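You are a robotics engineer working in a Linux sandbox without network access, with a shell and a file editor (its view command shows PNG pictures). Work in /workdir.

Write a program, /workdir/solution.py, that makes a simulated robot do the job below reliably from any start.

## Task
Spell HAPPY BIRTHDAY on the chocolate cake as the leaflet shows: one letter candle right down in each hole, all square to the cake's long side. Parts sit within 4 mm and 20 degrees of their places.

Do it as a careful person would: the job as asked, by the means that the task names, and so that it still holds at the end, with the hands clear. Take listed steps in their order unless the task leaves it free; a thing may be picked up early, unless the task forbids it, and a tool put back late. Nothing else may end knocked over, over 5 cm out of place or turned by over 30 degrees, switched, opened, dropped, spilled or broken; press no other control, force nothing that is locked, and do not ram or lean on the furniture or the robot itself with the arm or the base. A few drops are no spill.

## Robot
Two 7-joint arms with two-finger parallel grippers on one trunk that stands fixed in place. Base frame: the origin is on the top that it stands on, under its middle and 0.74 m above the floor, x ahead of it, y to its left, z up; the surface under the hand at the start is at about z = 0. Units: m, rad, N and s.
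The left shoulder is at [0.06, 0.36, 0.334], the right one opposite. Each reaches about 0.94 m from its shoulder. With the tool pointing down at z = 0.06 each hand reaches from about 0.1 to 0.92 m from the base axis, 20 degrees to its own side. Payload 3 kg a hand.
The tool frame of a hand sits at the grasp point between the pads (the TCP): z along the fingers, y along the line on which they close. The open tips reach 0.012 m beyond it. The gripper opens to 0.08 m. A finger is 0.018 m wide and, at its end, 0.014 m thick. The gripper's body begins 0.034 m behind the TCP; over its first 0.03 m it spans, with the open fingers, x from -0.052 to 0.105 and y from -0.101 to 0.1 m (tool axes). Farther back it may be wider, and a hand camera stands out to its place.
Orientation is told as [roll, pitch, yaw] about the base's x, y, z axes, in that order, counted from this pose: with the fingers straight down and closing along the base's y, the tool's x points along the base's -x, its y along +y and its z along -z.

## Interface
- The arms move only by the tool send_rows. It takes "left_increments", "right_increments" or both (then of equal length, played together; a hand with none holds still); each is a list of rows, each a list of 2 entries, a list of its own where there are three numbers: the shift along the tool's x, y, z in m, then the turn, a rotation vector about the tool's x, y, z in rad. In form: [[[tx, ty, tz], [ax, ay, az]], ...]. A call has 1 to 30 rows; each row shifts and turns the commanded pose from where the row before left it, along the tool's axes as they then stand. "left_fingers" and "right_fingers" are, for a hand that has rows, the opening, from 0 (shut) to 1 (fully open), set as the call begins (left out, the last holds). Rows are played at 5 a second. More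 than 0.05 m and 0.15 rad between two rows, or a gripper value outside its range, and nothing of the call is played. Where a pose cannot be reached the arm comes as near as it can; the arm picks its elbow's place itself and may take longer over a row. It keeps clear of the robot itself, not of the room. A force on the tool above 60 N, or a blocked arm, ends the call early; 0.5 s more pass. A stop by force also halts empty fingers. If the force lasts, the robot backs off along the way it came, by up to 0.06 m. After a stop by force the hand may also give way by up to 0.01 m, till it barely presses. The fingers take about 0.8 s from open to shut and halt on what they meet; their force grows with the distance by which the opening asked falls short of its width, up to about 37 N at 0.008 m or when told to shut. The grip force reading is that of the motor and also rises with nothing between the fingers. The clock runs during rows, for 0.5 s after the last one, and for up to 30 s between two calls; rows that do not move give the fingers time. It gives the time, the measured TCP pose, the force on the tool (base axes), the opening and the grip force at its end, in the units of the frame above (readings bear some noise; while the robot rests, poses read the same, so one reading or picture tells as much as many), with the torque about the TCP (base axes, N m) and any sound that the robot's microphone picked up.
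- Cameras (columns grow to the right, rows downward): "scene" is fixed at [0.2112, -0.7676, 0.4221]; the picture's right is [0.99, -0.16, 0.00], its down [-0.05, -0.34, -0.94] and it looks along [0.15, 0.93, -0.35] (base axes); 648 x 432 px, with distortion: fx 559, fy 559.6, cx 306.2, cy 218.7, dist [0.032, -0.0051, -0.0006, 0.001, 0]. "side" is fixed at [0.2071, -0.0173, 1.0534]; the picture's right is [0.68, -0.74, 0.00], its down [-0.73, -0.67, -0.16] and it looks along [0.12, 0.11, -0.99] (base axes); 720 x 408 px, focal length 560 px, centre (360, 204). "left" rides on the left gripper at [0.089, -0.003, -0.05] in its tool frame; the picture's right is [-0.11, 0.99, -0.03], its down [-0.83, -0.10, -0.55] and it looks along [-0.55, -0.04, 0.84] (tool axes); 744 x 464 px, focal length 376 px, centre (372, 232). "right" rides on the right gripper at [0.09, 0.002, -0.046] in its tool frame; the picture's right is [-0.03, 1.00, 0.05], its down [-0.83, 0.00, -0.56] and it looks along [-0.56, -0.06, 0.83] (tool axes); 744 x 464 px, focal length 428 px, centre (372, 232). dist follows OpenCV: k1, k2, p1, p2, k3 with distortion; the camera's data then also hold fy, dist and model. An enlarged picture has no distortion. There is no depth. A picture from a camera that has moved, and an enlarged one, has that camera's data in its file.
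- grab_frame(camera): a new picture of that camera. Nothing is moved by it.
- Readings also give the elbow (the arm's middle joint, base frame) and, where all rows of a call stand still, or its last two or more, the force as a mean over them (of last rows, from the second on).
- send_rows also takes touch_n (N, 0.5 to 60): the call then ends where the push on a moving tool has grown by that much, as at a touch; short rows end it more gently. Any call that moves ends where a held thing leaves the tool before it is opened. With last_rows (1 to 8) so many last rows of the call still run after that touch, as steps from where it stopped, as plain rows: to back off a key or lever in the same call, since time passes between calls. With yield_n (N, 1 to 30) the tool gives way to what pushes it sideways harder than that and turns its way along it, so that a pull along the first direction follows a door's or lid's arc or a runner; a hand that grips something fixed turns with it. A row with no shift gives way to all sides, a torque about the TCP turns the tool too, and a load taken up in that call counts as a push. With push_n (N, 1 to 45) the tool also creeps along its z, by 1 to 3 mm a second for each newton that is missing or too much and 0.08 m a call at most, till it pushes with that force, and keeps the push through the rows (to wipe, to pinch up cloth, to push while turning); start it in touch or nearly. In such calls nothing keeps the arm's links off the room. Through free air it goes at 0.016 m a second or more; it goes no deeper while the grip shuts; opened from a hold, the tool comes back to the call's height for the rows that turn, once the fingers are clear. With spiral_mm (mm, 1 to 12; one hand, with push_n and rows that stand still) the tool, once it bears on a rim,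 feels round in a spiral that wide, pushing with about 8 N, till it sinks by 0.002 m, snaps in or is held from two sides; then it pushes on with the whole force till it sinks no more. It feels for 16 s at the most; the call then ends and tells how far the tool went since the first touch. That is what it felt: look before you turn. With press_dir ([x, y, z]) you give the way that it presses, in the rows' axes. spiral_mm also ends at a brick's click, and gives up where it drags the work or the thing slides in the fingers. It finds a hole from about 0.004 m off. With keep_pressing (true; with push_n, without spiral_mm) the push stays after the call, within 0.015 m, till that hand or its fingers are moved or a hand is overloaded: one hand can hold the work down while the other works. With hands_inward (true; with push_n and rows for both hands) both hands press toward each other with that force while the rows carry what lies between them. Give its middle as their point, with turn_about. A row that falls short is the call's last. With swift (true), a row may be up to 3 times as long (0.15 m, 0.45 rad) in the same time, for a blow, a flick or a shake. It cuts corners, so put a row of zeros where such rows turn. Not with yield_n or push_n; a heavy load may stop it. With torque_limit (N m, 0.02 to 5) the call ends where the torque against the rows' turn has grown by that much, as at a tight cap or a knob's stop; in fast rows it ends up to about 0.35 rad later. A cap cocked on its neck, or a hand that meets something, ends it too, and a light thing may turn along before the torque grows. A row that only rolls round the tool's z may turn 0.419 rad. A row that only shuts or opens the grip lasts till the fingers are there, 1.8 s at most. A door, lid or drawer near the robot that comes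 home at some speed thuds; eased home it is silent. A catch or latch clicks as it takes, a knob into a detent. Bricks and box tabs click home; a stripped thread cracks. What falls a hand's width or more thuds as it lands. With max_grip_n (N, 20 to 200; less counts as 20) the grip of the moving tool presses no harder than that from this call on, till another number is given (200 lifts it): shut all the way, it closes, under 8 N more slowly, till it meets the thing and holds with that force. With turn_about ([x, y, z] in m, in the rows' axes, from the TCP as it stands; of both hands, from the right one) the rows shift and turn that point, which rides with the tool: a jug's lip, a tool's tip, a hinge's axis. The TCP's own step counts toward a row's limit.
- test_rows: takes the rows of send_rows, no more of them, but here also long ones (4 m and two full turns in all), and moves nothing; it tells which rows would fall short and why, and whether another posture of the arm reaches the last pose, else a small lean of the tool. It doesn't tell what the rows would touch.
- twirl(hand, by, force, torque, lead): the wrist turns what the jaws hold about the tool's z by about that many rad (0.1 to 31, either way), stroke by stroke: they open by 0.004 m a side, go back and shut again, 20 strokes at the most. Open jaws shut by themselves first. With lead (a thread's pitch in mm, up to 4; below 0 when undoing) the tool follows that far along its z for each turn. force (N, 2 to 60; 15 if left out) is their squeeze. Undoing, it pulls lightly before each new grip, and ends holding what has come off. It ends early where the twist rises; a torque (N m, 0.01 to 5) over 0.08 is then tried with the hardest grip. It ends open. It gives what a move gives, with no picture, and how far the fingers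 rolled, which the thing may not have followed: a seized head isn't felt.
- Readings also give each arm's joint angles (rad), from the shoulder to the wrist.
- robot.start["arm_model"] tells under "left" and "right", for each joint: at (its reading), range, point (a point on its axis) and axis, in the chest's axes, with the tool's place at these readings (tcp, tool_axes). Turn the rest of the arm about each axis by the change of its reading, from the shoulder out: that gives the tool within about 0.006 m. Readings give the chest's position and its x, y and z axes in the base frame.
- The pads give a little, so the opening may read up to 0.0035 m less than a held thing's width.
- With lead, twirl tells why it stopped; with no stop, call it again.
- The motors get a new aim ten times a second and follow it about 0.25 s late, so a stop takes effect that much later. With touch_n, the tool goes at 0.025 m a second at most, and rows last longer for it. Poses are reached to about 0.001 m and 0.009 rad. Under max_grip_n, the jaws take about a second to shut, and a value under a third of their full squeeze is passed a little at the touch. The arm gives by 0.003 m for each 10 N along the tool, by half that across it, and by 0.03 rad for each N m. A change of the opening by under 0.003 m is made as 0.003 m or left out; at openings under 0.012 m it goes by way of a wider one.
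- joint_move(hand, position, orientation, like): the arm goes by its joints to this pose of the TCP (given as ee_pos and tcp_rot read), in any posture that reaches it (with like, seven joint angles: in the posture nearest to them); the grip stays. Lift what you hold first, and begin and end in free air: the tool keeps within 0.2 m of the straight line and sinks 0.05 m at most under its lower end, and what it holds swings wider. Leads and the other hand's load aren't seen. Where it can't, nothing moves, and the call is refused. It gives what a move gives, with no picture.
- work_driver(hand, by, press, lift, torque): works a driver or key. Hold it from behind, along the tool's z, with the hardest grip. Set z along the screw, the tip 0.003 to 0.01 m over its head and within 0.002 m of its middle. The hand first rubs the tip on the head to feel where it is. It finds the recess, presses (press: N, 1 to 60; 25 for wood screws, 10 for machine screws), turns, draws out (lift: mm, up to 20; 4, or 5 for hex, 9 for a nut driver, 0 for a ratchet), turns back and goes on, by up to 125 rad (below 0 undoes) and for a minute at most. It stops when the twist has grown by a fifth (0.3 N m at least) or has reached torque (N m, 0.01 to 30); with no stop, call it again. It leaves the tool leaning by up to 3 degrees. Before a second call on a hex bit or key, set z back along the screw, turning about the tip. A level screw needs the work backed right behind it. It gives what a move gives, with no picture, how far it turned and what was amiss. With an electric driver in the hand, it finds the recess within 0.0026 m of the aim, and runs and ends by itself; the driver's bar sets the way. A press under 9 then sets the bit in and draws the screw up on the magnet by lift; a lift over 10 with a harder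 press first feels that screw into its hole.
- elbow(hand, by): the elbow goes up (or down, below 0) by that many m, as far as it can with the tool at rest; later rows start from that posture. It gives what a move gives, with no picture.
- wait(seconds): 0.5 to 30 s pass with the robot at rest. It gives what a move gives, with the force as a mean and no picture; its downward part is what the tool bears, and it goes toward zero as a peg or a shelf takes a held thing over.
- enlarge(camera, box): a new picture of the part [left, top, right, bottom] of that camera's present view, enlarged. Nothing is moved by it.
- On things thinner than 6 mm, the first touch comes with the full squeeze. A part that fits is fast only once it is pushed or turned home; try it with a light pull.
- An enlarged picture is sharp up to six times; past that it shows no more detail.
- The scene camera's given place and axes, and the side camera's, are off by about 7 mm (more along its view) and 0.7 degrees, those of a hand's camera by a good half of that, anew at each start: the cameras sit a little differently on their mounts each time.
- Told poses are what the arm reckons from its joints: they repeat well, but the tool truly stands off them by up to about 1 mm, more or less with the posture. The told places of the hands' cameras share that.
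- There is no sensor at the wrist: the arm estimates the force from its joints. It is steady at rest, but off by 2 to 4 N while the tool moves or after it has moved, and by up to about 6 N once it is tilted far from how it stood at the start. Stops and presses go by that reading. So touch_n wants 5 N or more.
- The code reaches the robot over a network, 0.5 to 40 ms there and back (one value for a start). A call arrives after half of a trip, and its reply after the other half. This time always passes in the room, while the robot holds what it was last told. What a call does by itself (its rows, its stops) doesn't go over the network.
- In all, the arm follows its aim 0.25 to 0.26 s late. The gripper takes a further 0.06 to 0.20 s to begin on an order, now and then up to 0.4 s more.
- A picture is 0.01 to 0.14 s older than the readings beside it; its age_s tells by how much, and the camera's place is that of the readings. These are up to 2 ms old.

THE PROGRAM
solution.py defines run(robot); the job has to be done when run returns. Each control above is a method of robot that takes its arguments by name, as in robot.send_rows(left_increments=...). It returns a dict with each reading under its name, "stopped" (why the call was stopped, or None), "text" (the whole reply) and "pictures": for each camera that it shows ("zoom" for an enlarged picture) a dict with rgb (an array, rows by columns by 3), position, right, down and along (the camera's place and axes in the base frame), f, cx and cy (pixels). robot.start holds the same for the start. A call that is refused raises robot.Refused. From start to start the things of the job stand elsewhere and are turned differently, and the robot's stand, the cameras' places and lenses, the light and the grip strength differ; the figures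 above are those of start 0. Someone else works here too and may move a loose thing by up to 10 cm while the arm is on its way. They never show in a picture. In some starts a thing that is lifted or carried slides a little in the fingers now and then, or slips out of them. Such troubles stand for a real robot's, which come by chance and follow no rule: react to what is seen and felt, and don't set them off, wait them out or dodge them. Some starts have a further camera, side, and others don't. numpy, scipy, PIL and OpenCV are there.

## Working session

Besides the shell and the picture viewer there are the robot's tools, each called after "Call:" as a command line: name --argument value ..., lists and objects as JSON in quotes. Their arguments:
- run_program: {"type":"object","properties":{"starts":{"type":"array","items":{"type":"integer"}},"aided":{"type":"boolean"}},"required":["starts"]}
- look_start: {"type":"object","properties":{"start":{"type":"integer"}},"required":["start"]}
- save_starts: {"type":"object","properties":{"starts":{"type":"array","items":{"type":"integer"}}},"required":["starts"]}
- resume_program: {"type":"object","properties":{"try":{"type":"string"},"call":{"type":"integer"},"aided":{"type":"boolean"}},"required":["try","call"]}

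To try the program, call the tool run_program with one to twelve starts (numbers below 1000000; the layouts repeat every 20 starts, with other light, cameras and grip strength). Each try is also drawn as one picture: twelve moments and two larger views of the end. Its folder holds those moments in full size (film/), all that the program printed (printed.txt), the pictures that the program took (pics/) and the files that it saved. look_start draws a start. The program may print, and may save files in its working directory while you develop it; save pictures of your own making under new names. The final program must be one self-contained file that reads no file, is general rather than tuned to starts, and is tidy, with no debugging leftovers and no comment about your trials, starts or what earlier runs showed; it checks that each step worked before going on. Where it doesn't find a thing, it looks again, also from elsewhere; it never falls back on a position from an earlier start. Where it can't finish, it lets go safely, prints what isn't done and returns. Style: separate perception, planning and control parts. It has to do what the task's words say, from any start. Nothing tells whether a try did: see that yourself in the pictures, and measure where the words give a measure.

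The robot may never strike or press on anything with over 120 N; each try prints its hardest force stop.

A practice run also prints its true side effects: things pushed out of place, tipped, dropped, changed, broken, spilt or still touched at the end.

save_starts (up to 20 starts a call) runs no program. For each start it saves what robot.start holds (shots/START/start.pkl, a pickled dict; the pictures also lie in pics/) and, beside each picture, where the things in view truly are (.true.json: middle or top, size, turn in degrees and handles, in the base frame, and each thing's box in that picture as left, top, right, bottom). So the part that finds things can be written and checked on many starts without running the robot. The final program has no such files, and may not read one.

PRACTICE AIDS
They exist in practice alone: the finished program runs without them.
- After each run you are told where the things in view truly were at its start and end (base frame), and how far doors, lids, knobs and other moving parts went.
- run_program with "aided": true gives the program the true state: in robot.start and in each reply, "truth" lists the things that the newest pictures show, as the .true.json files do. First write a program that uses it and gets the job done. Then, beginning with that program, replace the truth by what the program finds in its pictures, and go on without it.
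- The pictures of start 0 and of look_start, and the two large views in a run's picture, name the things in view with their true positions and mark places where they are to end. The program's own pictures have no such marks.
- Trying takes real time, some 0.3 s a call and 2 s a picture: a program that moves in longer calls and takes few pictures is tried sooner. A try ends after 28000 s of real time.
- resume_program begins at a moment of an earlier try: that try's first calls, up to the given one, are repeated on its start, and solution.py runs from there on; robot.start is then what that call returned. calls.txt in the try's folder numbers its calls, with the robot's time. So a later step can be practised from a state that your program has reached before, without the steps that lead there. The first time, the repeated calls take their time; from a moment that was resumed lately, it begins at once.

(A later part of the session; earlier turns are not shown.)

View /workdir/runs/028_start0/film.png

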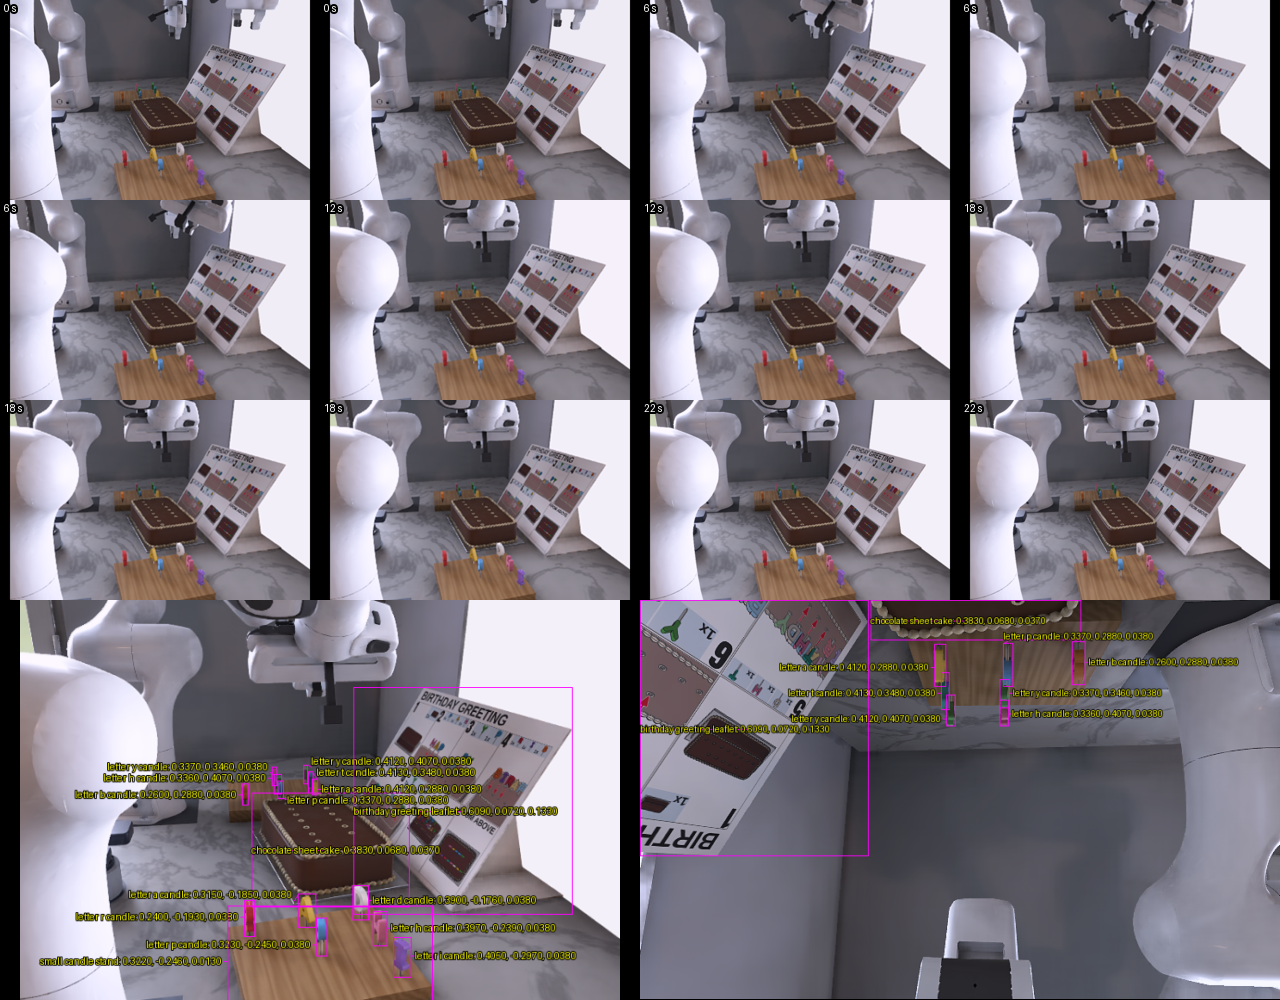

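```bash
cd /workdir && cat src/c1_pic.py src/c3_candle.py src/c4_stand.py
```

```text
# ======================================================================================
# Perception: pictures
# ======================================================================================

@dataclass
class Picture:
    rgb: np.ndarray
    camera: Pose
    f: float
    centre: np.ndarray
    hand: str = ""
    blinds: list = field(default_factory=list)      # boxes around the parts of the robot in view
    cast: tuple = (0.0, 0.0)                        # the shift of its colours

    def remounted(self, shift):
        return replace(self, camera=self.camera @ shift)

    def project(self, points):
        local = self.camera.local(points)
        return self.centre + self.f * local[..., :2] / np.maximum(local[..., 2:], 1e-4)

    def rays(self, pixels):
        flat = (np.asarray(pixels, float) - self.centre) / self.f
        return unit(np.concatenate([flat, np.ones_like(flat[..., :1])], -1) @ self.camera.R.T)

    def on_level(self, pixels, height):
        rays = self.rays(pixels)
        return self.camera.p + rays * (height - self.camera.p[2]) / np.minimum(rays[..., 2:], -1e-3)

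    def pixel_size(self, point):
        return max(self.camera.local(point)[2], 0.01) / self.f

    def shows(self, points, border=2):
        pixels = self.project(points)
        inside = ((pixels > border) & (pixels < np.array(self.rgb.shape[1::-1]) - 1 - border)).all(axis=-1)
        return inside & ~hidden(self.camera.p, points, self.blinds)

    def sees(self, points, covers):
        return self.shows(points) & ~hidden(self.camera.p, points, covers)

    def sample(self, image, points):
        """The image's values where a two-dimensional array of points appears."""
        return resample(image, self.project(points))


def resample(image, pixels):
    pixels = np.clip(pixels, -1e4, 1e4).astype(np.float32)
    return cv2.remap(image, pixels[..., 0], pixels[..., 1], cv2.INTER_LINEAR, borderMode=cv2.BORDER_REPLICATE)


def told_camera(shot):
    axes = np.c_[shot["right"], shot["down"], shot["along"]]
    return Pose(shot["position"], Rotation.from_matrix(axes).as_matrix())


def level_grid(centre, reach, step):
    """Points on a level square around the centre; columns run along x, rows along y."""
    ticks = np.arange(-round(reach / step), round(reach / step) + 1) * step
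    return np.stack([*np.meshgrid(ticks, ticks), np.zeros((len(ticks), len(ticks)))], -1) + centre


def blurred(image, sigma):
    image = image.astype(np.float32)
    return cv2.GaussianBlur(image, (0, 0), sigma) if sigma > 0.3 else image


def peaks(score, least, spacing):
    """Local maxima as (row, column), the highest first."""
    top = cv2.dilate(score, np.ones((spacing, spacing), np.uint8))
    found = np.argwhere((score >= top) & (score > least))
    return found[np.argsort(-score[tuple(found.T)])]


# ======================================================================================
# Perception: the pose of a candle
# ======================================================================================

def chroma(rgb):
    level = np.log(rgb + 8.0)
    return level[..., [0, 2]] - level[..., 1:2]


def colour_distance(tints, colour):
    """Distance from a colour, which may appear paler or deeper."""
    colour = np.asarray(colour, np.float32)
    depth = np.clip(tints @ colour / max(colour @ colour, 1e-6), 0.8, 1.35)
    return np.linalg.norm(tints - depth[..., None] * colour, axis=-1)


def colour_cast(rgb, backgrounds):
    """The shift of all colours in a picture, judged by the backgrounds that it shows."""
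    tints = chroma(cv2.resize(rgb, None, fx=0.15, fy=0.15, interpolation=cv2.INTER_AREA)).reshape(-1, 2)
    offsets = (tints[:, None] - np.array(backgrounds)).reshape(-1, 2)
    cast = np.zeros(2)
    for radius in (0.18, 0.14, 0.1):
        near = offsets[np.linalg.norm(offsets - cast, axis=1) < radius]
        if len(near) > 0.05 * len(tints):
            cast = np.median(near, axis=0).clip(-0.14, 0.14)
    return cast


def likeness(tints, colour, rivals):
    """From 0 to 1: how much nearer the tints are to the colour than to any of its rivals."""
    other = np.min([colour_distance(tints, rival) for rival in rivals], axis=0)
    return 0.5 + 0.5 * np.tanh((np.minimum(other, 0.6) - colour_distance(tints, colour)) / 0.07)


@dataclass
class Fit:
    pose: Pose
    support: float          # the share of the letter's outline that the pictures bear out
    spike_support: list     # the same for the spike's point, picture by picture


class CandleView:
    """One picture's evidence on one candle, redrawn as if the camera were aimed at it."""

    STEP = 0.5 * MM

    def __init__(self, picture, candle, backgrounds, covers, reach):
        self.picture, self.shape, self.colour, self.covers = picture, candle.shape, candle.colour, covers
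        self.rivals = backgrounds + [colour for letter, colour in COLOURS.items()
                                     if letter != candle.letter and np.linalg.norm(colour - candle.colour) > 0.25]
        self.not_white = backgrounds + [colour for colour in COLOURS.values() if colour != GREY]
        self.eye = picture.camera.p
        self.grain = max(picture.pixel_size(candle.middle), 0.12 * MM)
        self.image = blurred(picture.rgb, 0.7 * self.grain / picture.pixel_size(candle.middle))
        distance = np.linalg.norm(candle.middle - self.eye)
        self.margin = int(reach / self.STEP) + 1
        half = self.margin + int(28 * MM / self.STEP)
        aimed = Pose(self.eye, swing(picture.camera.R[:, 2], candle.middle - self.eye) @ picture.camera.R)
        self.closeup = Picture(np.zeros((2 * half + 1,) * 2), aimed, distance / self.STEP, np.array([half, half]))
        plane = self.eye + distance * self.closeup.rays(np.indices(self.closeup.rgb.shape)[::-1].transpose(1, 2, 0))
        vote = 2 * likeness(chroma(picture.sample(self.image, plane)) - picture.cast, self.colour, self.rivals) - 1
        self.vote = (vote * picture.sees(plane, covers)).astype(np.float32)

    def silhouette(self, pose):
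        mask = np.zeros(self.vote.shape, np.uint8)
        for piece in np.rint(16 * self.closeup.project(pose(self.shape.pieces)).clip(-500, 1500)).astype(np.int32):
            cv2.fillConvexPoly(mask, cv2.convexHull(piece), 1, shift=4)
        return mask

    def agreement(self, pose, shifts):
        """How well the letter's silhouette matches the colours, for each shift of the pose."""
        inner = slice(self.margin, -self.margin)
        mask = self.silhouette(pose)[inner, inner]
        band = cv2.dilate(mask, np.ones((11, 11), np.uint8)) - mask
        stencil = mask / max(mask.sum(), 1) - band / max(band.sum(), 1)
        score = cv2.matchTemplate(self.vote, stencil.astype(np.float32) / 2, cv2.TM_CCORR)
        middle = pose(self.shape.middle)
        offsets = self.closeup.project(middle + shifts) - self.closeup.project(middle) + self.margin
        columns, rows = np.rint(offsets).astype(int).clip(0, 2 * self.margin).T
        return score[rows, columns]

    def edges(self, pose, span, spike):
        """Outline points, their outward directions, how far out the picture's edge lies, and how clear it is."""
        eye = pose.local(self.eye)
        points, normals = self.shape.spike_edges(eye) if spike else self.shape.letter_edges(eye)
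        points, normals = pose(points), normals @ pose.R.T
        beside = self.closeup.sample(self.silhouette(pose).astype(np.float32), (points + (not spike) * MM * normals)[None])[0]
        seen = (beside < 0.3) & self.picture.sees(points, self.covers)
        points, normals = points[seen], normals[seen]
        if not seen.any():
            return points, normals, np.zeros(0), np.zeros(0)
        step = self.grain / 2
        side = max(3, int(0.7 * MM / step))
        ticks = np.arange(-int(span / step) - side - 2, int(span / step) + side + 3) * step
        strips = self.picture.sample(self.image, points[:, None] + ticks[:, None] * normals[:, None])
        tints = chroma(strips) - self.picture.cast
        like = likeness(tints, GREY, self.not_white) if spike else likeness(tints, self.colour, self.rivals)
        inside, outside = like[:, :-2 * side], like[:, 2 * side:]
        before, after = strips[:, side - 2:-side - 2], strips[:, side + 2:len(ticks) - side + 2]
        contrast = np.linalg.norm(before - after, axis=2) / (strips.mean(axis=(1, 2))[:, None] + 20)
        if spike:
            plausible = (0.4 + 0.6 * inside) * np.where((before - after).sum(2) > 0, 1, 0.6)
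        else:
            plausible = inside * (1 - (0.5 if self.shape.letter == "D" else 0.9) * outside)
        ticks = ticks[side:-side]
        ridge = np.pad((contrast[:, 1:-1] >= contrast[:, :-2]) & (contrast[:, 1:-1] > contrast[:, 2:]), ((0, 0), (1, 1)))
        clarity = ridge * plausible * contrast / (contrast + 0.25)
        best = (clarity * np.exp(-0.5 * (ticks / span) ** 2)).argmax(1).clip(1, len(ticks) - 2)
        rows = np.arange(len(best))
        a, b, c = (contrast[rows, best + k] for k in (-1, 0, 1))
        offsets = ticks[best] + step * np.clip(0.5 * (a - c) / np.minimum(a - 2 * b + c, -1e-6), -1, 1)
        return points, normals, offsets, np.minimum(clarity[rows, best] / 0.2, 1)


def search_candle(views, poses, shifts):
    """Each pose at its best shift, with its score."""
    found = []
    for pose in poses:
        score = np.mean([view.agreement(pose, shifts) for view in views], axis=0)
        found.append((score.max(), pose.shifted(shifts[score.argmax()])))
    return sorted(found, key=first, reverse=True)


def refine_candle(views, pose, expected, spread, spike_weight=0.0):
    """Fits the outline to the edges. Spread: how far it may lie from the expected pose, along and about its axes."""
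    shape = views[0].shape
    parts = [(False, 1.0)] + [(True, spike_weight)] * (spike_weight > 0)
    for span in np.array([3, 2.5, 2, 1.5, 1.2, 1, 0.8, 0.8]) * MM:
        middle = pose(shape.middle)
        rows, offsets, weights, tolerances = [], [], [], []
        for view, (spike, weight) in product(views, parts):
            points, normals, offset, clarity = view.edges(pose, max(span, 2 * view.grain), spike)
            rows.append(np.c_[normals @ pose.R, np.cross(points - middle, normals) @ pose.R])
            offsets.append(offset)
            weights.append(weight * clarity / (0.6 * MM + view.grain) ** 2)
            tolerances.append(np.full(len(offset), max(span / 4, 0.6 * view.grain)))
        rows, offsets, weights, tolerances = map(np.concatenate, (rows, offsets, weights, tolerances))
        pull = np.r_[(expected(shape.middle) - middle) @ pose.R, rotvec_of(pose.R.T @ expected.R)]
        stiffness = 1 / np.square(spread)
        step = np.zeros(6)
        for slack in (3, 2, 1, 1):
            trust = weights / (1 + ((offsets - rows @ step) / (slack * tolerances)) ** 2)
            step = np.linalg.solve(rows.T * trust @ rows + np.diag(stiffness), rows.T * trust @ offsets + stiffness * pull)
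        R = pose.R @ turn(step[3:])
        pose = Pose(middle + pose.R @ step[:3] - R @ shape.middle, R)

    def borne_out(view, spike):
        points, _, offset, clarity = view.edges(pose, max(1.5 * MM, 3 * view.grain), spike)
        share = clarity * np.exp(-0.5 * (offset / max(0.35 * MM, 0.8 * view.grain)) ** 2)
        return share[pose.local(points)[:, 2] < 3 * POINT_LENGTH] if spike else share

    outline = np.concatenate([borne_out(view, False) for view in views])
    points = [borne_out(view, True) for view in views if spike_weight]
    return Fit(pose, outline.sum() / max(len(outline), 30), [share.sum() / max(len(share), 24) for share in points])


def shift_grid(reach, step):
    return np.array(list(product(*[np.arange(-round(r / step), round(r / step) + 1) * step for r in reach])))


STANDING_SPREAD = (0.01, 0.01, 0.002, 0.04, 0.04, 0.5)


def locate_standing(candle, pictures, backgrounds, covers, reach=8 * MM):
    """Fits an upright candle of unknown heading; gives the fits for its two ways round, the better first."""
    views = [CandleView(picture, candle, backgrounds, covers, reach) for picture in pictures]
    poses = [Pose(candle.pose.p, turn(Z * np.radians(angle))) for angle in range(0, 360, 15)]
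    found = search_candle(views, poses, shift_grid((reach, reach, 0), MM))
    best = found[0][1]
    reverse = next(pose for _, pose in found if pose.R[:, 0] @ best.R[:, 0] < -0.5)
    fits = [refine_candle(views, pose, pose, STANDING_SPREAD) for pose in (best, reverse)]
    return sorted(fits, key=lambda fit: -fit.support)


def relocate(candle, pictures, backgrounds, covers, reach, turns, spread):
    """Fits a candle that is within reach (along x, y, z) and about these turns (in its own axes) of its pose."""
    views = [CandleView(picture, candle, backgrounds, covers, max(reach)) for picture in pictures]
    pose = search_candle(views, [candle.turned(rotvec) for rotvec in turns], shift_grid(reach, MM))[0][1]
    return refine_candle(views, pose, pose, spread)


def confirm_place(candle, picture, backgrounds, covers):
    """Fits a candle that is about to be taken, at its known height. In its hole it may lean another way by now."""
    vertical = np.abs(candle.pose.R[2]) > 0.7
    spread = np.r_[np.where(vertical, 0.0003, 0.005), np.where(vertical, 0.1, [0.04, 0.02, 0.02])]
    fits = [relocate(candle, [picture], backgrounds, covers, (12 * MM, 12 * MM, 0), [lean * X], spread) for lean in (0, -0.1, 0.1)]
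    return max(fits, key=lambda fit: fit.support - 0.3 * fit.pose.angle_to(candle.pose))


def locate_seated(candle, pictures, backgrounds, covers):
    """Fits a candle that was set in a hole, where it may have stuck or turned."""
    spread = (0.003, 0.003, 0.01, 0.04, 0.04, 0.5)
    near, far = (relocate(candle, pictures, backgrounds, covers, np.array([3, 3, height]) * MM, np.outer(np.radians(headings), Z), spread)
                 for height, headings in ((2, [0]), (12, range(-40, 41, 10))))
    return far if far.support > near.support + 0.05 else near


def spike_evidence(picture, near):
    """A map of thin, pale things, and the picture's pixels per cell of it."""
    shrink = max(1.0, 0.5 * MM / picture.pixel_size(near))
    pale = cv2.resize(picture.rgb.min(axis=2), None, fx=1 / shrink, fy=1 / shrink, interpolation=cv2.INTER_AREA)
    pale = blurred(pale, 1)
    ground = cv2.morphologyEx(pale, cv2.MORPH_OPEN, cv2.getStructuringElement(cv2.MORPH_ELLIPSE, (13, 13)))
    return blurred(np.tanh((pale - ground) / (pale + 10) / 0.25), 1), shrink


def pivoted(pose, tool, angle):
    """The pose of a held candle after it has pivoted on the pads."""
    return tool @ Pose(R=turn(angle * Y)) @ tool.inv() @ pose


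def search_spike(pictures, poses, shifts):
    """The shifted pose whose spike lies best on something thin and pale, and ends where that ends."""
    heights = np.r_[-5, -3.5, -2, 2:13:2, 15:28:3] * MM
    weights = np.r_[[-1.2] * 3, [1] * 6, [0.6] * 5] / 9
    evidence = [spike_evidence(picture, poses[len(poses) // 2].p) for picture in pictures]
    found = []
    for pose in poses:
        points = shifts[:, None] + pose(heights[:, None] * Z)
        score = sum(resample(thin, (picture.project(points) + 0.5) / shrink - 0.5) @ weights
                    for picture, (thin, shrink) in zip(pictures, evidence)) - 5 * np.linalg.norm(shifts, axis=1)
        found.append((score.max(), pose.shifted(shifts[score.argmax()])))
    return max(found, key=first)[1]


def locate_held(candle, tool, pictures, backgrounds, covers, slide, pivot):
    """Fits a candle in the fingers. It may have slid on the pads (sideways, up or down), and pivoted, by this much."""
    closing = np.abs(tool.R[:, 1] @ candle.pose.R) > 0.7
    shifts = shift_grid(np.where(closing, MM, [slide[0], *slide]), MM) @ candle.pose.R.T
    poses = [pivoted(candle.pose, tool, angle) for angle in np.arange(-pivot, pivot + 0.01, 0.02)]
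    views = [CandleView(picture, candle, backgrounds, covers, max(slide) + 4 * MM) for picture in pictures]
    starts = (candle.pose, search_spike(pictures, poses, shifts), search_candle(views, poses[::5], shifts)[0][1])
    spread = np.r_[np.where(closing, 0.002, 0.005), np.where(closing, np.clip(pivot, 0.03, 0.2), 0.03)]
    fits = [refine_candle(views, start, start, spread, spike_weight=2) for start in starts]
    return max(fits, key=lambda fit: fit.support + sum(fit.spike_support))


def is_pinned_down(fit, pictures):
    """Whether two views that cross each other both bear out the spike's point."""
    views = [(support, picture.camera.p - fit.pose.p) for support, picture in zip(fit.spike_support, pictures) if support > 0.4]
    return fit.support > 0.5 and any(a[0] + b[0] > 1.15 and angle_between(a[1], b[1]) > 0.45 for a, b in combinations(views, 2))


def has_keeled_over(candle, tool, picture):
    """Whether a held candle has pivoted far on the pads, as it does when its spike is pressed on the icing."""
    thin, shrink = spike_evidence(picture, candle.pose.p)
    angles = np.arange(-0.81, 0.82, 0.03)
    shanks = np.array([pivoted(candle.pose, tool, angle)(np.outer(np.arange(10, 28, 2), MM * Z)) for angle in angles])
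    score = np.percentile(resample(thin, (picture.project(shanks) + 0.5) / shrink - 0.5), 30, axis=1)
    return score[np.abs(angles) > 0.3].max() > score[np.abs(angles) < 0.2].max() + 0.45


# ======================================================================================
# Perception: the stands and the candles in them
# ======================================================================================

def tints_at(pictures, points, covers, sigma):
    """For each picture the tints at a two-dimensional array of points; NaN where it doesn't show them."""
    tints = []
    for picture in pictures:
        image = blurred(picture.rgb, min(sigma / picture.pixel_size(points.mean(axis=(0, 1))), 8))
        seen = picture.sees(points, covers)
        tints.append(np.where(seen[..., None], chroma(picture.sample(image, points)) - picture.cast, np.nan))
    return np.array(tints)


def mean_seen(values):
    return np.nansum(values, axis=0) / np.maximum(np.isfinite(values).sum(axis=0), 1)


def typical_tint(tints):
    tints = tints.reshape(-1, 2)
    return np.median(tints[np.isfinite(tints[:, 0])], axis=0)


def chocolate_tint(pictures, cake):
    return typical_tint(tints_at(pictures, cake.pose(level_grid(np.zeros(3), 0.06, 4 * MM)), [], MM))


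def find_stands(pictures, cake, covers):
    """Boxes round the wooden stands, and the tint of their wood."""
    step, height = 3 * MM, STAND_HEIGHT * cake.scale
    grid = level_grid(np.array([*WORK_CENTRE[:2], cake.table_height + height]), 0.63, step)[:, 100:-80]
    tints = tints_at(pictures, grid, covers, 2 * MM)
    along, aside = tints @ unit(WOOD), tints @ unit([-WOOD[1], WOOD[0]])
    wooden = np.where(np.isfinite(along), (along > 0.17) & (np.abs(aside) < 0.04 + 0.35 * along), np.nan)
    mask = cv2.morphologyEx((mean_seen(wooden) > 0.7).astype(np.uint8), cv2.MORPH_OPEN, np.ones((3, 3), np.uint8))
    stands, tops = [], np.zeros_like(mask)
    for outline in cv2.findContours(mask, cv2.RETR_EXTERNAL, cv2.CHAIN_APPROX_NONE)[0]:
        middle, size, angle = cv2.minAreaRect(outline)
        if 0.01 < cv2.contourArea(outline) * step ** 2 < 0.12 and min(size) * step > 0.11:
            pose = Pose(grid[0, 0] + np.array([*middle, 0]) * step - height / 2 * Z, turn(Z * np.radians(angle)))
            stands.append(Box(pose, np.array([*np.add(size, 1) * step, height]) / 2))
            cv2.drawContours(tops, [outline], 0, 1, -1)
    return stands, typical_tint(tints[:, tops > 0]) if stands else np.array(WOOD)


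def find_spots(pictures, stand, scale, wood, covers):
    """Where something stands out of the stand: (place of its tip, its colour) for the likeliest spots."""
    step = 1.5 * MM
    tip_height = stand.half[2] - STAND_DEPTH * scale
    rise = (SPIKE_LENGTH + LETTER_HEIGHT / 2) * scale * Z
    tips = stand.pose(level_grid(tip_height * Z, stand.half[:2].max(), step))
    tints = tints_at(pictures, tips + rise, covers, 0.7 * MM)
    seen = np.isfinite(tints[..., 0])
    within = (np.abs(stand.pose.local(tips))[..., :2] < stand.half[:2] - 8 * MM).all(axis=-1) & (seen.sum(0) > 1)
    woodiness = np.clip(tints @ wood / (wood @ wood), 0, 1)
    colourful = np.tanh(np.linalg.norm(tints - woodiness[..., None] * wood, axis=-1) / 0.25) ** 2
    white = np.exp(-np.sum(tints ** 2, axis=-1) / (0.3 * wood @ wood))
    spots = []
    for layers, most in ((colourful, 9), (white, 4)):
        smooth = np.array([blurred(np.nan_to_num(layer), 3 * MM / step) for layer in layers])
        score = np.exp(mean_seen(np.where(seen, np.log(smooth + 0.01), np.nan))) * seen.any(0)
        for row, column in peaks((blurred(score, 2) - blurred(score, 10)) * within, 0.1, 21)[:most]:
            near = np.linalg.norm(tips - tips[row, column], axis=-1) < 9 * MM
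            values, weights = tints[:, near][seen[:, near]], layers[:, near][seen[:, near]]
            spots.append((tips[row, column], typical_tint(values[weights > 0.6 * np.percentile(weights, 85)])))
    return spots


def read_spots(sightings, letters, colours, scale, backgrounds, covers):
    """Tells by colour and shape which of the letters stands at which spot. A sighting is (tip, colour, pictures)."""
    merit = np.zeros((len(sightings), len(letters)))
    candles = {}
    for row, (tip, colour, pictures) in enumerate(sightings):
        mismatch = {letter: colour_distance(colour, colours[letter]) for letter in colours}
        for letter in set(letters) & set(sorted(mismatch, key=mismatch.get)[:3]):
            if mismatch[letter] < min(mismatch.values()) + 0.4:
                candle = Candle(Shape(letter, scale), Pose(tip), colour)
                fit, reverse = locate_standing(candle, pictures, backgrounds, covers)
                doubt = letter not in SYMMETRIC and fit.support < reverse.support + 0.04
                if letter in SYMMETRIC and fit.pose.R[1, 0] > 0:      # its front is the face that it shows the robot
                    fit.pose = fit.pose @ Pose(R=turn(np.pi * Z))
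                candles[row, letter] = None if doubt or fit.support < 0.4 else replace(candle, pose=fit.pose)
                merit[row, np.array(list(letters)) == letter] = max(fit.support - 0.5 * mismatch[letter], 0)
    chosen = [candles.get((row, letters[column])) for row, column in zip(*linear_sum_assignment(-merit))]
    return [candle for candle in chosen if candle]
```

```bash
cd /workdir && cat tmp/devtail.py tmp/ld.py tmp/ed.py; ls runs/026_start106/*.pkl | grep -v -E "confirm|seated|locate_held"
```

```text
import time, pickle, traceback, functools
np.set_printoptions(suppress=True, linewidth=200, precision=3)
LOG=open('log.txt','w'); T0=time.time(); JOB=[None]; TRUTH={}; NCALL=[0]; NDUMP=[0]
def log(*a): print('%4d %5.0f %4.0f/%4.0f'%(NCALL[0],JOB[0].rig.reading['t'] if JOB[0] else 0,time.process_time(),time.time()-T0),*a,file=LOG,flush=True)
class Spy:
    def __init__(s,r): s._r=r; s.start=r.start; s.Refused=r.Refused
    def __getattr__(s,n):
        f=getattr(s._r,n)
        def g(**k):
            NCALL[0]+=1; r=f(**k); j=JOB[0]
            if r.get('truth'): TRUTH['now']=r['truth']
            snd=[l for l in r.get('text','').split('\n') if 'sound' in l or 'heard' in l]
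            if snd or r.get('stopped'): log('   !!',n,r.get('stopped'),snd)
            if n=='joint_move':
                dq=np.abs(np.subtract(r[k['hand']+'_joint angles'],k['like'])).max()
                if dq>0.3: log('   stray',k['hand'],np.array(k['like']),r[k['hand']+'_joint angles'])
            if j and j.load and n in('send_rows','joint_move'):
                h=j.load.hand
                if k.get('hand')==h or h+'_increments' in k:
                    T=Pose(r[h+'_ee_pos'],Rotation.from_euler('xyz',r[h+'_tcp_rot']).as_matrix()@TOOL_DOWN)
                    ts=[t for t in r.get('truth',[]) if t['name'][:8]=='letter '+j.load.candle.letter.lower() and np.linalg.norm(t['centre']-T.p)<0.05]
                    if VERBOSE or 'touch_n' in k: log('     ',n[:5],T.p,r[h+'_width'],r[h+'_ft_force'],[((T.local(t['centre'])*1000).round(1),t['tilt']) for t in ts])
            return r
        return g
def truth_err(c,pose):
    m=pose(Z*c.shape.length/2); ts=[t for t in TRUTH.get('now',[]) if t['name'][:8]=='letter '+c.letter.lower()]
    if not ts: return ''
    t=min(ts,key=lambda t:np.linalg.norm(t['centre']-m)); return f"true err {((m-t['centre'])*1000).round(1)} tilt {t['tilt']} yaw {t['yaw']}"
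def freeze(x):
    if isinstance(x,np.ndarray) and x.ndim==3 and x.dtype==np.uint8: return ('@jpg',cv2.imencode('.jpg',x,[cv2.IMWRITE_JPEG_QUALITY,97,cv2.IMWRITE_JPEG_SAMPLING_FACTOR,cv2.IMWRITE_JPEG_SAMPLING_FACTOR_444])[1])
    if isinstance(x,Shape): return ('@shape',x.letter,x.scale)
    if isinstance(x,(list,tuple)): return type(x)(freeze(v) for v in x)
    if isinstance(x,dict): return {k:freeze(v) for k,v in x.items()}
    if type(x).__name__ in('Pose','Box','Picture','Candle','Cake','Scene','Load','Fit','Descent','Placing'): return ('@obj',type(x).__name__,freeze(x.__dict__))
    return x
def dump(name,args):
    f=f'd{NCALL[0]:04d}_{name}.pkl'; pickle.dump(freeze(args),open(f,'wb')); return f
def wrap(owner,name,after):
    f=owner[name] if isinstance(owner,dict) else getattr(owner,name)
    @functools.wraps(f)
    def g(*a,**k):
        r=f(*a,**k); after(r,*a); return r
    if isinstance(owner,dict): owner[name]=g
    else: setattr(owner,name,g)
def fitlog(name):
    def after(r,c,*a):
        o=c.pose.inv()@r.pose
        log(' ',name,c.letter,'sup %.2f'%r.support,np.round(r.spike_support,2),'tip',(o.p*1000).round(1),'mid',((o(c.shape.middle)-c.shape.middle)*1000).round(1),'rot',np.degrees(rotvec_of(o.R)).round(1),truth_err(c,r.pose)); dump(name,(c,*a))
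    return after
G=globals()
wrap(G,'confirm_place',fitlog('confirm')); wrap(G,'locate_seated',fitlog('seated')); wrap(G,'locate_held',fitlog('locate_held'))
wrap(G,'find_cake',lambda r,*a:log('  find_cake %.2f'%r[0],r[1] and r[1].pose.p))
wrap(G,'adjust_cake',lambda r,*a:log('  cake',r[0].pose.p*1000,np.degrees(rotvec_of(r[0].pose.R))[2].round(1),round(r[0].scale,4),[(s.p*1000).round(1) for s in r[1].values()]))
wrap(G,'find_leaflet',lambda r,*a:log('  leaflet',r and (r.pose.p,r.half)))
wrap(G,'find_stands',lambda r,*a:(log('  stands',[(b.pose.p,b.half) for b in r[0]],r[1]),dump('find_stands',a)))
wrap(G,'read_spots',lambda r,*a:(log('  candles',len(r),'of',len(a[1]),' '.join(f'{c.letter}{(c.pose.p[:2]*1000).round()}' for c in r)),dump('read_spots',([(t,c,[id(p) for p in P]) for t,c,P in a[0]],{id(p):p for s in a[0] for p in s[2]},*a[1:],JOB[0].scene))))
wrap(Planner,'picking',lambda r,p,hole:log('PICK',hole,GREETING[hole],r.hand,r.candle.pose.p,'w %.0f'%(r.width*1000),'tilt',np.degrees(angle_between(r.held.R[:,2],-Z)).round(),round(r.source.cost,2),r.source.posture))
wrap(Planner,'watch_posture',lambda r,p,load,pl,*a:log('  hole',pl.hole,pl.own_view,'top',pl.posture,'watch',r,(p.rig.chain[OTHER[load.hand]].pose(r)(p.eyes.mount(OTHER[load.hand]).p)-pl.hover.p)@p.scene.cake.pose.R))
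wrap(Job,'look_at_hole',lambda r,j,h,*a:log('    rings',h,r[1],'of',r[2],(j.trim[h].p*1000).round(1),(rotvec_of(j.trim[h].R)*1000).round(1)))
wrap(G,'has_keeled_over',lambda r,*a:r and dump('keel',a))
wrap(Planner,'views_around',lambda r,p,h,t,*a:log('  views',[(h,(p.rig.chain[h].pose(q)(p.eyes.mount(h).p)-t).round(2)) for h,q in r]))
_init=Setback.__init__
def _sb(s,*a): _init(s,*a); log('SETBACK',type(s).__name__,*a,[JOB[0].rig.joints(h) for h in HANDS]); dump('setback',(JOB[0].scene,JOB[0].load,JOB[0].eyes.correction,{k:v for k,v in JOB[0].rig.reading.items() if k!='pictures'},LAST[-2:]))
Setback.__init__=_sb
LAST=[]
wrap(Eyes,'look',lambda r,*a:(LAST.append(r),len(LAST)>2 and LAST.pop(0)))
VERBOSE=True
def run(robot):
    JOB[0]=Job(Spy(robot))
    try: JOB[0].run()
    except Exception: log(traceback.format_exc()); raise
    finally: dump('end',JOB[0].scene); log('END')
import pickle,glob,cv2,numpy as np,sys,time
sys.path.insert(0,'/workdir/tmp')
from kin0 import things,start
np.set_printoptions(suppress=True,linewidth=170,precision=4)
def load(path):
    L=pickle.load(open(path+'/log.pkl','rb'))
    for e in L: e['pic']['rgb']=cv2.imdecode(e['pic']['rgb'],1)
    return L
SETS={0:'/workdir/runs/005_start0',**{i:f'/workdir/runs/006_start{i}' for i in(4,7,8,9,10,12,16,18)}}
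def mont(ims,cols,sc=1,out='/workdir/tmp/m.png'):
    h,w=ims[0].shape[:2]
    ims=[cv2.resize(i if i.ndim==3 else np.dstack([i]*3),(int(w*sc),int(h*sc)),interpolation=cv2.INTER_AREA) for i in ims]
    while len(ims)%cols: ims.append(ims[0]*0)
    cv2.imwrite(out,np.vstack([np.hstack(ims[r:r+cols]) for r in range(0,len(ims),cols)])[...,::-1])
def src(*fs):
    for f in fs: exec(compile(open(glob.glob(f'/workdir/src/{f}*.py')[0]).read(),f,'exec'),globals())
def toolof(e,h=None):
    r=e['reading'];h=h or e['hand']
    return Pose(r[h+'_ee_pos'],Rotation.from_euler('xyz',r[h+'_tcp_rot']).as_matrix()@TOOL_DOWN)
def picof(e,fix=None):
    p=e['pic']; c=told_camera(p)
    return Picture(p['rgb'],c@fix if fix else c,p['f'],np.array([p['cx'],p['cy']])-0.5,e['hand'])
def overlay(pic,cand,pose=None,covers=(),size=200,reach=0.03,spike=False,at=None):
    pose=pose or cand.pose; c=replace(cand,pose=pose)
    v=CandleView(pic,c,[WOOD,CHOCOLATE] if 'PAL' not in globals() else PAL,list(covers),0.003)
    u=pic.project(c.middle if at is None else at); k=size/(2*reach/pic.pixel_size(c.middle))
    M=np.array([[-k,0,size/2+k*u[0]],[0,-k,size/2+k*u[1]]]); im=cv2.warpAffine(pic.rgb,M,(size,size))
    for sp in [False]+[True]*spike:
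        P,N,o,w=v.edges(pose,0.0015,sp)
        for q,oo,ww in zip(pic.project(P)@M[:,:2].T+M[:,2],o,w):
            cv2.circle(im,tuple(np.rint(q).astype(int).tolist()),0 if size<300 else 1,(0,255,0) if ww>0.5 and abs(oo)<max(0.0005,v.grain) else (255,255,255) if ww>0.5 else (0,0,255),-1)
    return im
def srcall():
    for f in sorted(glob.glob('/workdir/src/*.py')): exec(compile(open(f).read(),f,'exec'),globals())
_SH={}
def thaw(x):
    if isinstance(x,tuple) and len(x) and isinstance(x[0],str):
        if x[0]=='@jpg': return cv2.imdecode(x[1],1)
        if x[0]=='@shape':
            if x[1:] not in _SH: _SH[x[1:]]=Shape(*x[1:])
            return _SH[x[1:]]
        if x[0]=='@obj':
            o=object.__new__(globals()[x[1]]); o.__dict__.update(thaw(x[2])); return o
    if isinstance(x,(list,tuple)): return type(x)(thaw(v) for v in x)
    if isinstance(x,dict): return {k:thaw(v) for k,v in x.items()}
    return x
def D(pat): return thaw(pickle.load(open(sorted(glob.glob('/workdir/runs/'+pat+'*'))[0],'rb')))
class FakeRobot:
    class Refused(Exception): pass
    def __init__(s,i): s.start=start(i)
def world(pat,i):
    "planner in the state of a setback dump"
    scene,ld,corr,reading,pics=D(pat); rig=Rig(FakeRobot(i)); eyes=Eyes(rig); eyes.correction=corr; rig.reading=reading
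    return Planner(rig,eyes,scene),ld,pics
import os; os.chdir('/workdir')
def sub(p,a,b,n=1):
    s=open(p).read(); assert a in s,(p,a); open(p,'w').write(s.replace(a,b,n))
def between(p,a,b,new):
    s=open(p).read(); i=s.index(a); j=s.index(b,i) if b else len(s); open(p,'w').write(s[:i]+new+s[j:])
runs/026_start106/d0042_find_stands.pkl
runs/026_start106/d0065_read_spots.pkl
runs/026_start106/d0165_setback.pkl
runs/026_start106/d0258_setback.pkl
runs/026_start106/d0276_find_stands.pkl
runs/026_start106/d0297_read_spots.pkl
runs/026_start106/d0297_setback.pkl
runs/026_start106/d0312_find_stands.pkl
runs/026_start106/d0332_read_spots.pkl
runs/026_start106/d0332_setback.pkl
runs/026_start106/d0347_find_stands.pkl
runs/026_start106/d0369_read_spots.pkl
runs/026_start106/d0369_setback.pkl
runs/026_start106/d0386_find_stands.pkl
runs/026_start106/d0407_read_spots.pkl
runs/026_start106/d0407_setback.pkl
runs/026_start106/d0422_find_stands.pkl
runs/026_start106/d0442_read_spots.pkl
runs/026_start106/d0442_setback.pkl
runs/026_start106/d0457_find_stands.pkl
runs/026_start106/d0479_read_spots.pkl
runs/026_start106/d0479_setback.pkl
runs/026_start106/d0496_find_stands.pkl
runs/026_start106/d0517_read_spots.pkl
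runs/026_start106/d0517_setback.pkl
runs/026_start106/d0532_find_stands.pkl
runs/026_start106/d0552_read_spots.pkl
runs/026_start106/d0658_setback.pkl
runs/026_start106/d0700_setback.pkl
runs/026_start106/d0766_setback.pkl
runs/026_start106/d0783_setback.pkl
runs/026_start106/d0800_setback.pkl
runs/026_start106/d0817_setback.pkl
runs/026_start106/d0835_find_stands.pkl
runs/026_start106/d0859_read_spots.pkl
runs/026_start106/d0887_setback.pkl
runs/026_start106/d0903_find_stands.pkl
runs/026_start106/d0926_read_spots.pkl
runs/026_start106/d0926_setback.pkl
runs/026_start106/d0941_find_stands.pkl
runs/026_start106/d0962_read_spots.pkl
runs/026_start106/d0962_setback.pkl
runs/026_start106/d0977_find_stands.pkl
runs/026_start106/d0997_read_spots.pkl
runs/026_start106/d0997_setback.pkl
runs/026_start106/d1014_find_stands.pkl
runs/026_start106/d1035_read_spots.pkl
runs/026_start106/d1035_setback.pkl
runs/026_start106/d1050_find_stands.pkl
runs/026_start106/d1071_read_spots.pkl
runs/026_start106/d1071_setback.pkl
runs/026_start106/d1086_find_stands.pkl
runs/026_start106/d1106_read_spots.pkl
runs/026_start106/d1106_setback.pkl
runs/026_start106/d1123_find_stands.pkl
runs/026_start106/d1144_read_spots.pkl
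runs/026_start106/d1144_setback.pkl
runs/026_start106/d1155_end.pkl
```

```bash
cd /workdir && for d in runs/0*; do if [ -f $d/log.txt ]; then n=$(grep -c PICK $d/log.txt); m=$(grep -c -E "left the tool|slipped" $d/log.txt); echo -n "$(basename $d):$n/$m "; fi; done; echo; grep -h -E "left the tool|slipped" runs/*/log.txt | cut -c1-200; sed -n '/^ 24[5-9]\|^ 25[0-9]/p' runs/026_start106/log.txt | cut -c1-220
```

```text
017_start0:2/0 018_start1:2/0 018_start2:11/0 018_start3:13/0 018_start4:13/0 018_start5:3/0 018_start6:12/0 021_start10:26/0 021_start11:14/0 021_start12:15/0 021_start13:13/0 021_start14:13/0 021_start7:13/0 021_start8:14/0 021_start9:17/0 026_start100:13/0 026_start101:13/0 026_start102:15/0 026_start103:13/0 026_start104:13/0 026_start105:13/0 026_start106:15/2 026_start115:13/0 026_start116:14/0 026_start117:13/0 026_start118:13/0 026_start119:13/0 
 258   398   56/ 556    !! send_rows stopped in row 7 (right hand): the held thing left the tool; the commanded pose is now the measured one []
 258   400   56/ 556 SETBACK Setback the right arm fell short: stopped in row 7 (right hand): the held thing left the tool; the commanded pose is now the measured one [array([ 0.147, -0.7  ,  0.002,  
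 247   380   54/ 537   seated B sup 0.86 [] tip [ 0.  -1.2  0.6] mid [-0.6 -0.4  0.6] rot [-1.  -0.8 -0.3] true err [ 0.1 -0.6  0.2] tilt 1 yaw -71.0
 247   380   55/ 538 PICK 6 I right [ 0.44  -0.492  0.002] w 9 tilt 0.0 0.88 [-0.289 -0.182 -0.047  2.706 -0.015  0.617 -1.963]
 252   389   56/ 545   confirm I sup 0.89 [] tip [ 0.2 -0.1  0. ] mid [ 0.  -0.3  0. ] rot [ 0.2 -0.2 -0.3] true err [0.4 0.4 0.5] tilt 3 yaw -86.0
 254   391   56/ 547   confirm I sup 0.94 [] tip [ 0.5 -0.4 -0. ] mid [ 0.5 -0.1 -0. ] rot [-0.4  0.   0.7] true err [ 0.3 -0.2  0.5] tilt 3 yaw -86.0
 257   396   56/ 554       send_ [ 0.439 -0.492  0.086] 0.0089 [0.2, 0.5, -0.7] [(array([-0.7, -0.3, 12.3]), 3)]
 258   398   56/ 556    !! send_rows stopped in row 7 (right hand): the held thing left the tool; the commanded pose is now the measured one []
 258   398   56/ 556       send_ [ 0.44  -0.491  0.188] 0.0 [1.4, 0.3, -1.6] []
 258   400   56/ 556 SETBACK Setback the right arm fell short: stopped in row 7 (right hand): the held thing left the tool; the commanded pose is now the measured one [array([ 0.147, -0.7  ,  0.002,  2.   ,  0.002,  1.49
```

```bash
cd /workdir && cat tmp/v1.py; cat tmp/st.py; python tmp/st.py 026 2>&1 | tail -30 | cut -c1-250
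```

```text
exec(open('/workdir/tmp/ld.py').read()); srcall()
def truescene(i):
    T=things(i); c=[t for t in T if 'cake' in t['name']][0]; s=c['size'][0]/0.2962
    z0=c['foot_top_z'][0]; sc=Scene(Cake(Pose([*c['centre'][:2],z0+CAKE_HEIGHT*s],turn(Z*np.radians(c['yaw']))),s))
    l=[t for t in T if 'leaflet' in t['name']][0]; R=turn(Z*np.radians(l['yaw']))@turn(X*np.radians(60))
    sc.leaflet=Box(Pose(np.array(l['centre'])+0.012*R[:,2]*[1,1,0],R),np.array([0.218,0.158,0.011]))
    for t in T:
        if 'letter' in t['name']:
            sh=Shape(t['name'][7].upper(),s); sc.off_cake.append(Candle(sh,Pose(np.array(t['centre'])-sh.length/2*Z,turn(Z*np.radians(t['yaw']))),np.array(COLOURS[sh.letter])))
    for sg in (1,-1):
        P=np.array([k.pose.p[:2] for k in sc.off_cake if k.pose.p[1]*sg>0],np.float32); m,sz,a=cv2.minAreaRect(P)
        sc.stands.append(Box(Pose([*m,z0+0.013*s],turn(Z*np.radians(a))),np.array([0.105,0.105,0.013])*s))
    return sc
def plan(i):
    rig=Rig(FakeRobot(i)); eyes=Eyes(rig); sc=truescene(i); P=Planner(rig,eyes,sc); rig.reading=dict(rig.reading)
    for h in HANDS: rig.reading[h+'_joint angles']=REST
    t0=time.time(); out='%2d(%d) '%(i,len(sc.off_cake))
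    out+=''.join(str(len(P.views_around(HANDS,st.pose.p+0.03*Z,3,((58,0.3),(58,0.4),(45,0.5))))) for st in sc.stands)
    hole=0
    while hole<13:
        P.tried.clear()
        try: ld=P.picking(hole)
        except Setback: out+=' !!'+GREETING[hole]; hole+=1; continue
        sc.remove(ld.candle); pl=P.placing(ld,hole,ld.source.posture); tilt=round(np.degrees(angle_between(ld.held.R[:,2],-Z)))
        out+=' %s%s%s%s%s:%.0f'%(GREETING[hole],ld.hand[0],'E'*int(ld.width>0.012),tilt or '','' if pl.own_view else 'b',ld.source.cost+pl.cost)
        ld.candle.pose=pl.seat; sc.on_cake[pl.hole]=ld.candle
        if pl.hole==hole: sc.done.add(hole); hole+=1
        else: out+='>%d'%pl.hole
    return out+' %.0fs'%(time.time()-t0)
if __name__=='__main__':
    from multiprocessing import Pool
    with Pool(2) as p:
        for r in p.imap(plan,list(map(int,sys.argv[1:])) or range(20)): print(r,flush=True)
import re,sys,glob,numpy as np
from collections import defaultdict
V=lambda l:[np.array(x.replace(',',' ').split(),float) for x in re.findall(r'\[([-0-9., ]+)\]',l)]
sup=defaultdict(list); H=[]
for d in sorted(glob.glob('/workdir/runs/'+sys.argv[1]+'*')):
    out=[];first=True;last=None;pick=''
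    for l in open(d+'/log.txt'):
        w=l.split()
        if ' PICK ' in l: first=True; pick=l.split('PICK')[1].split()[1]; z0=None
        if ' confirm ' in l:
            sup['c'].append(float(l.split('sup')[1].split()[0])); tip=V(l.split('tip')[1])[0]
            if first and np.linalg.norm(tip)>3: out.append(f'{pick}@{w[0]} shift {np.linalg.norm(tip):.0f}')
            first=False
        if ' locate_held ' in l: last=l
        if ' seated ' in l:
            sup['s'].append(float(l.split('sup')[1].split()[0]))
            if last:
                sup['h'].append(float(last.split('sup')[1].split()[0]))
                if 'true err' in last: H.append(V(last.split('true err')[1])[0])
            last=None
        if ('send_ [' in l or 'joint [' in l) and 'array' in l:
            v=V(l); 
            if z0 is not None and np.linalg.norm(v[2]-z0)>3.5 and len(v)==3: out.append(f'{pick}@{w[0]} slide {(v[2]-z0).round()} z{v[0][2]}')
            if len(v)==3: z0=v[2]
            if 'send_' in l and np.linalg.norm(v[1])>6 and v[0][2]<0.125: out.append(f'{pick}@{w[0]} F{v[1]}')
    print(d[-12:],'; '.join(out))
print({k:np.sort(v)[:6] for k,v in sup.items()}); 
if H: print('held err sd',np.std(H,0).round(2),'max',np.abs(H).max(0))
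026_start100 
026_start101 
026_start102 B@264 slide [0. 1. 4.] z0.195; R@334 shift 3; H@474 F[ 0.7 -5.6  2.6]; D@489 shift 3
026_start103 
026_start104 T@329 shift 5
026_start105 R@310 F[0.5 1.  6.3]; R@316 F[0.3 0.1 6.1]; T@328 shift 8
026_start106 
026_start115 
026_start116 P@139 shift 4; B@236 shift 3; T@336 shift 4; Y@483 shift 5
026_start117 
026_start118 
026_start119 T@339 shift 4
{'c': array([0.72, 0.75, 0.76, 0.76, 0.77, 0.78]), 's': array([0.52, 0.54, 0.55, 0.57, 0.57, 0.6 ]), 'h': array([0.54, 0.56, 0.58, 0.6 , 0.64, 0.65])}
held err sd [0.47 0.55 0.67] max [1.2 2.2 2.3]
```

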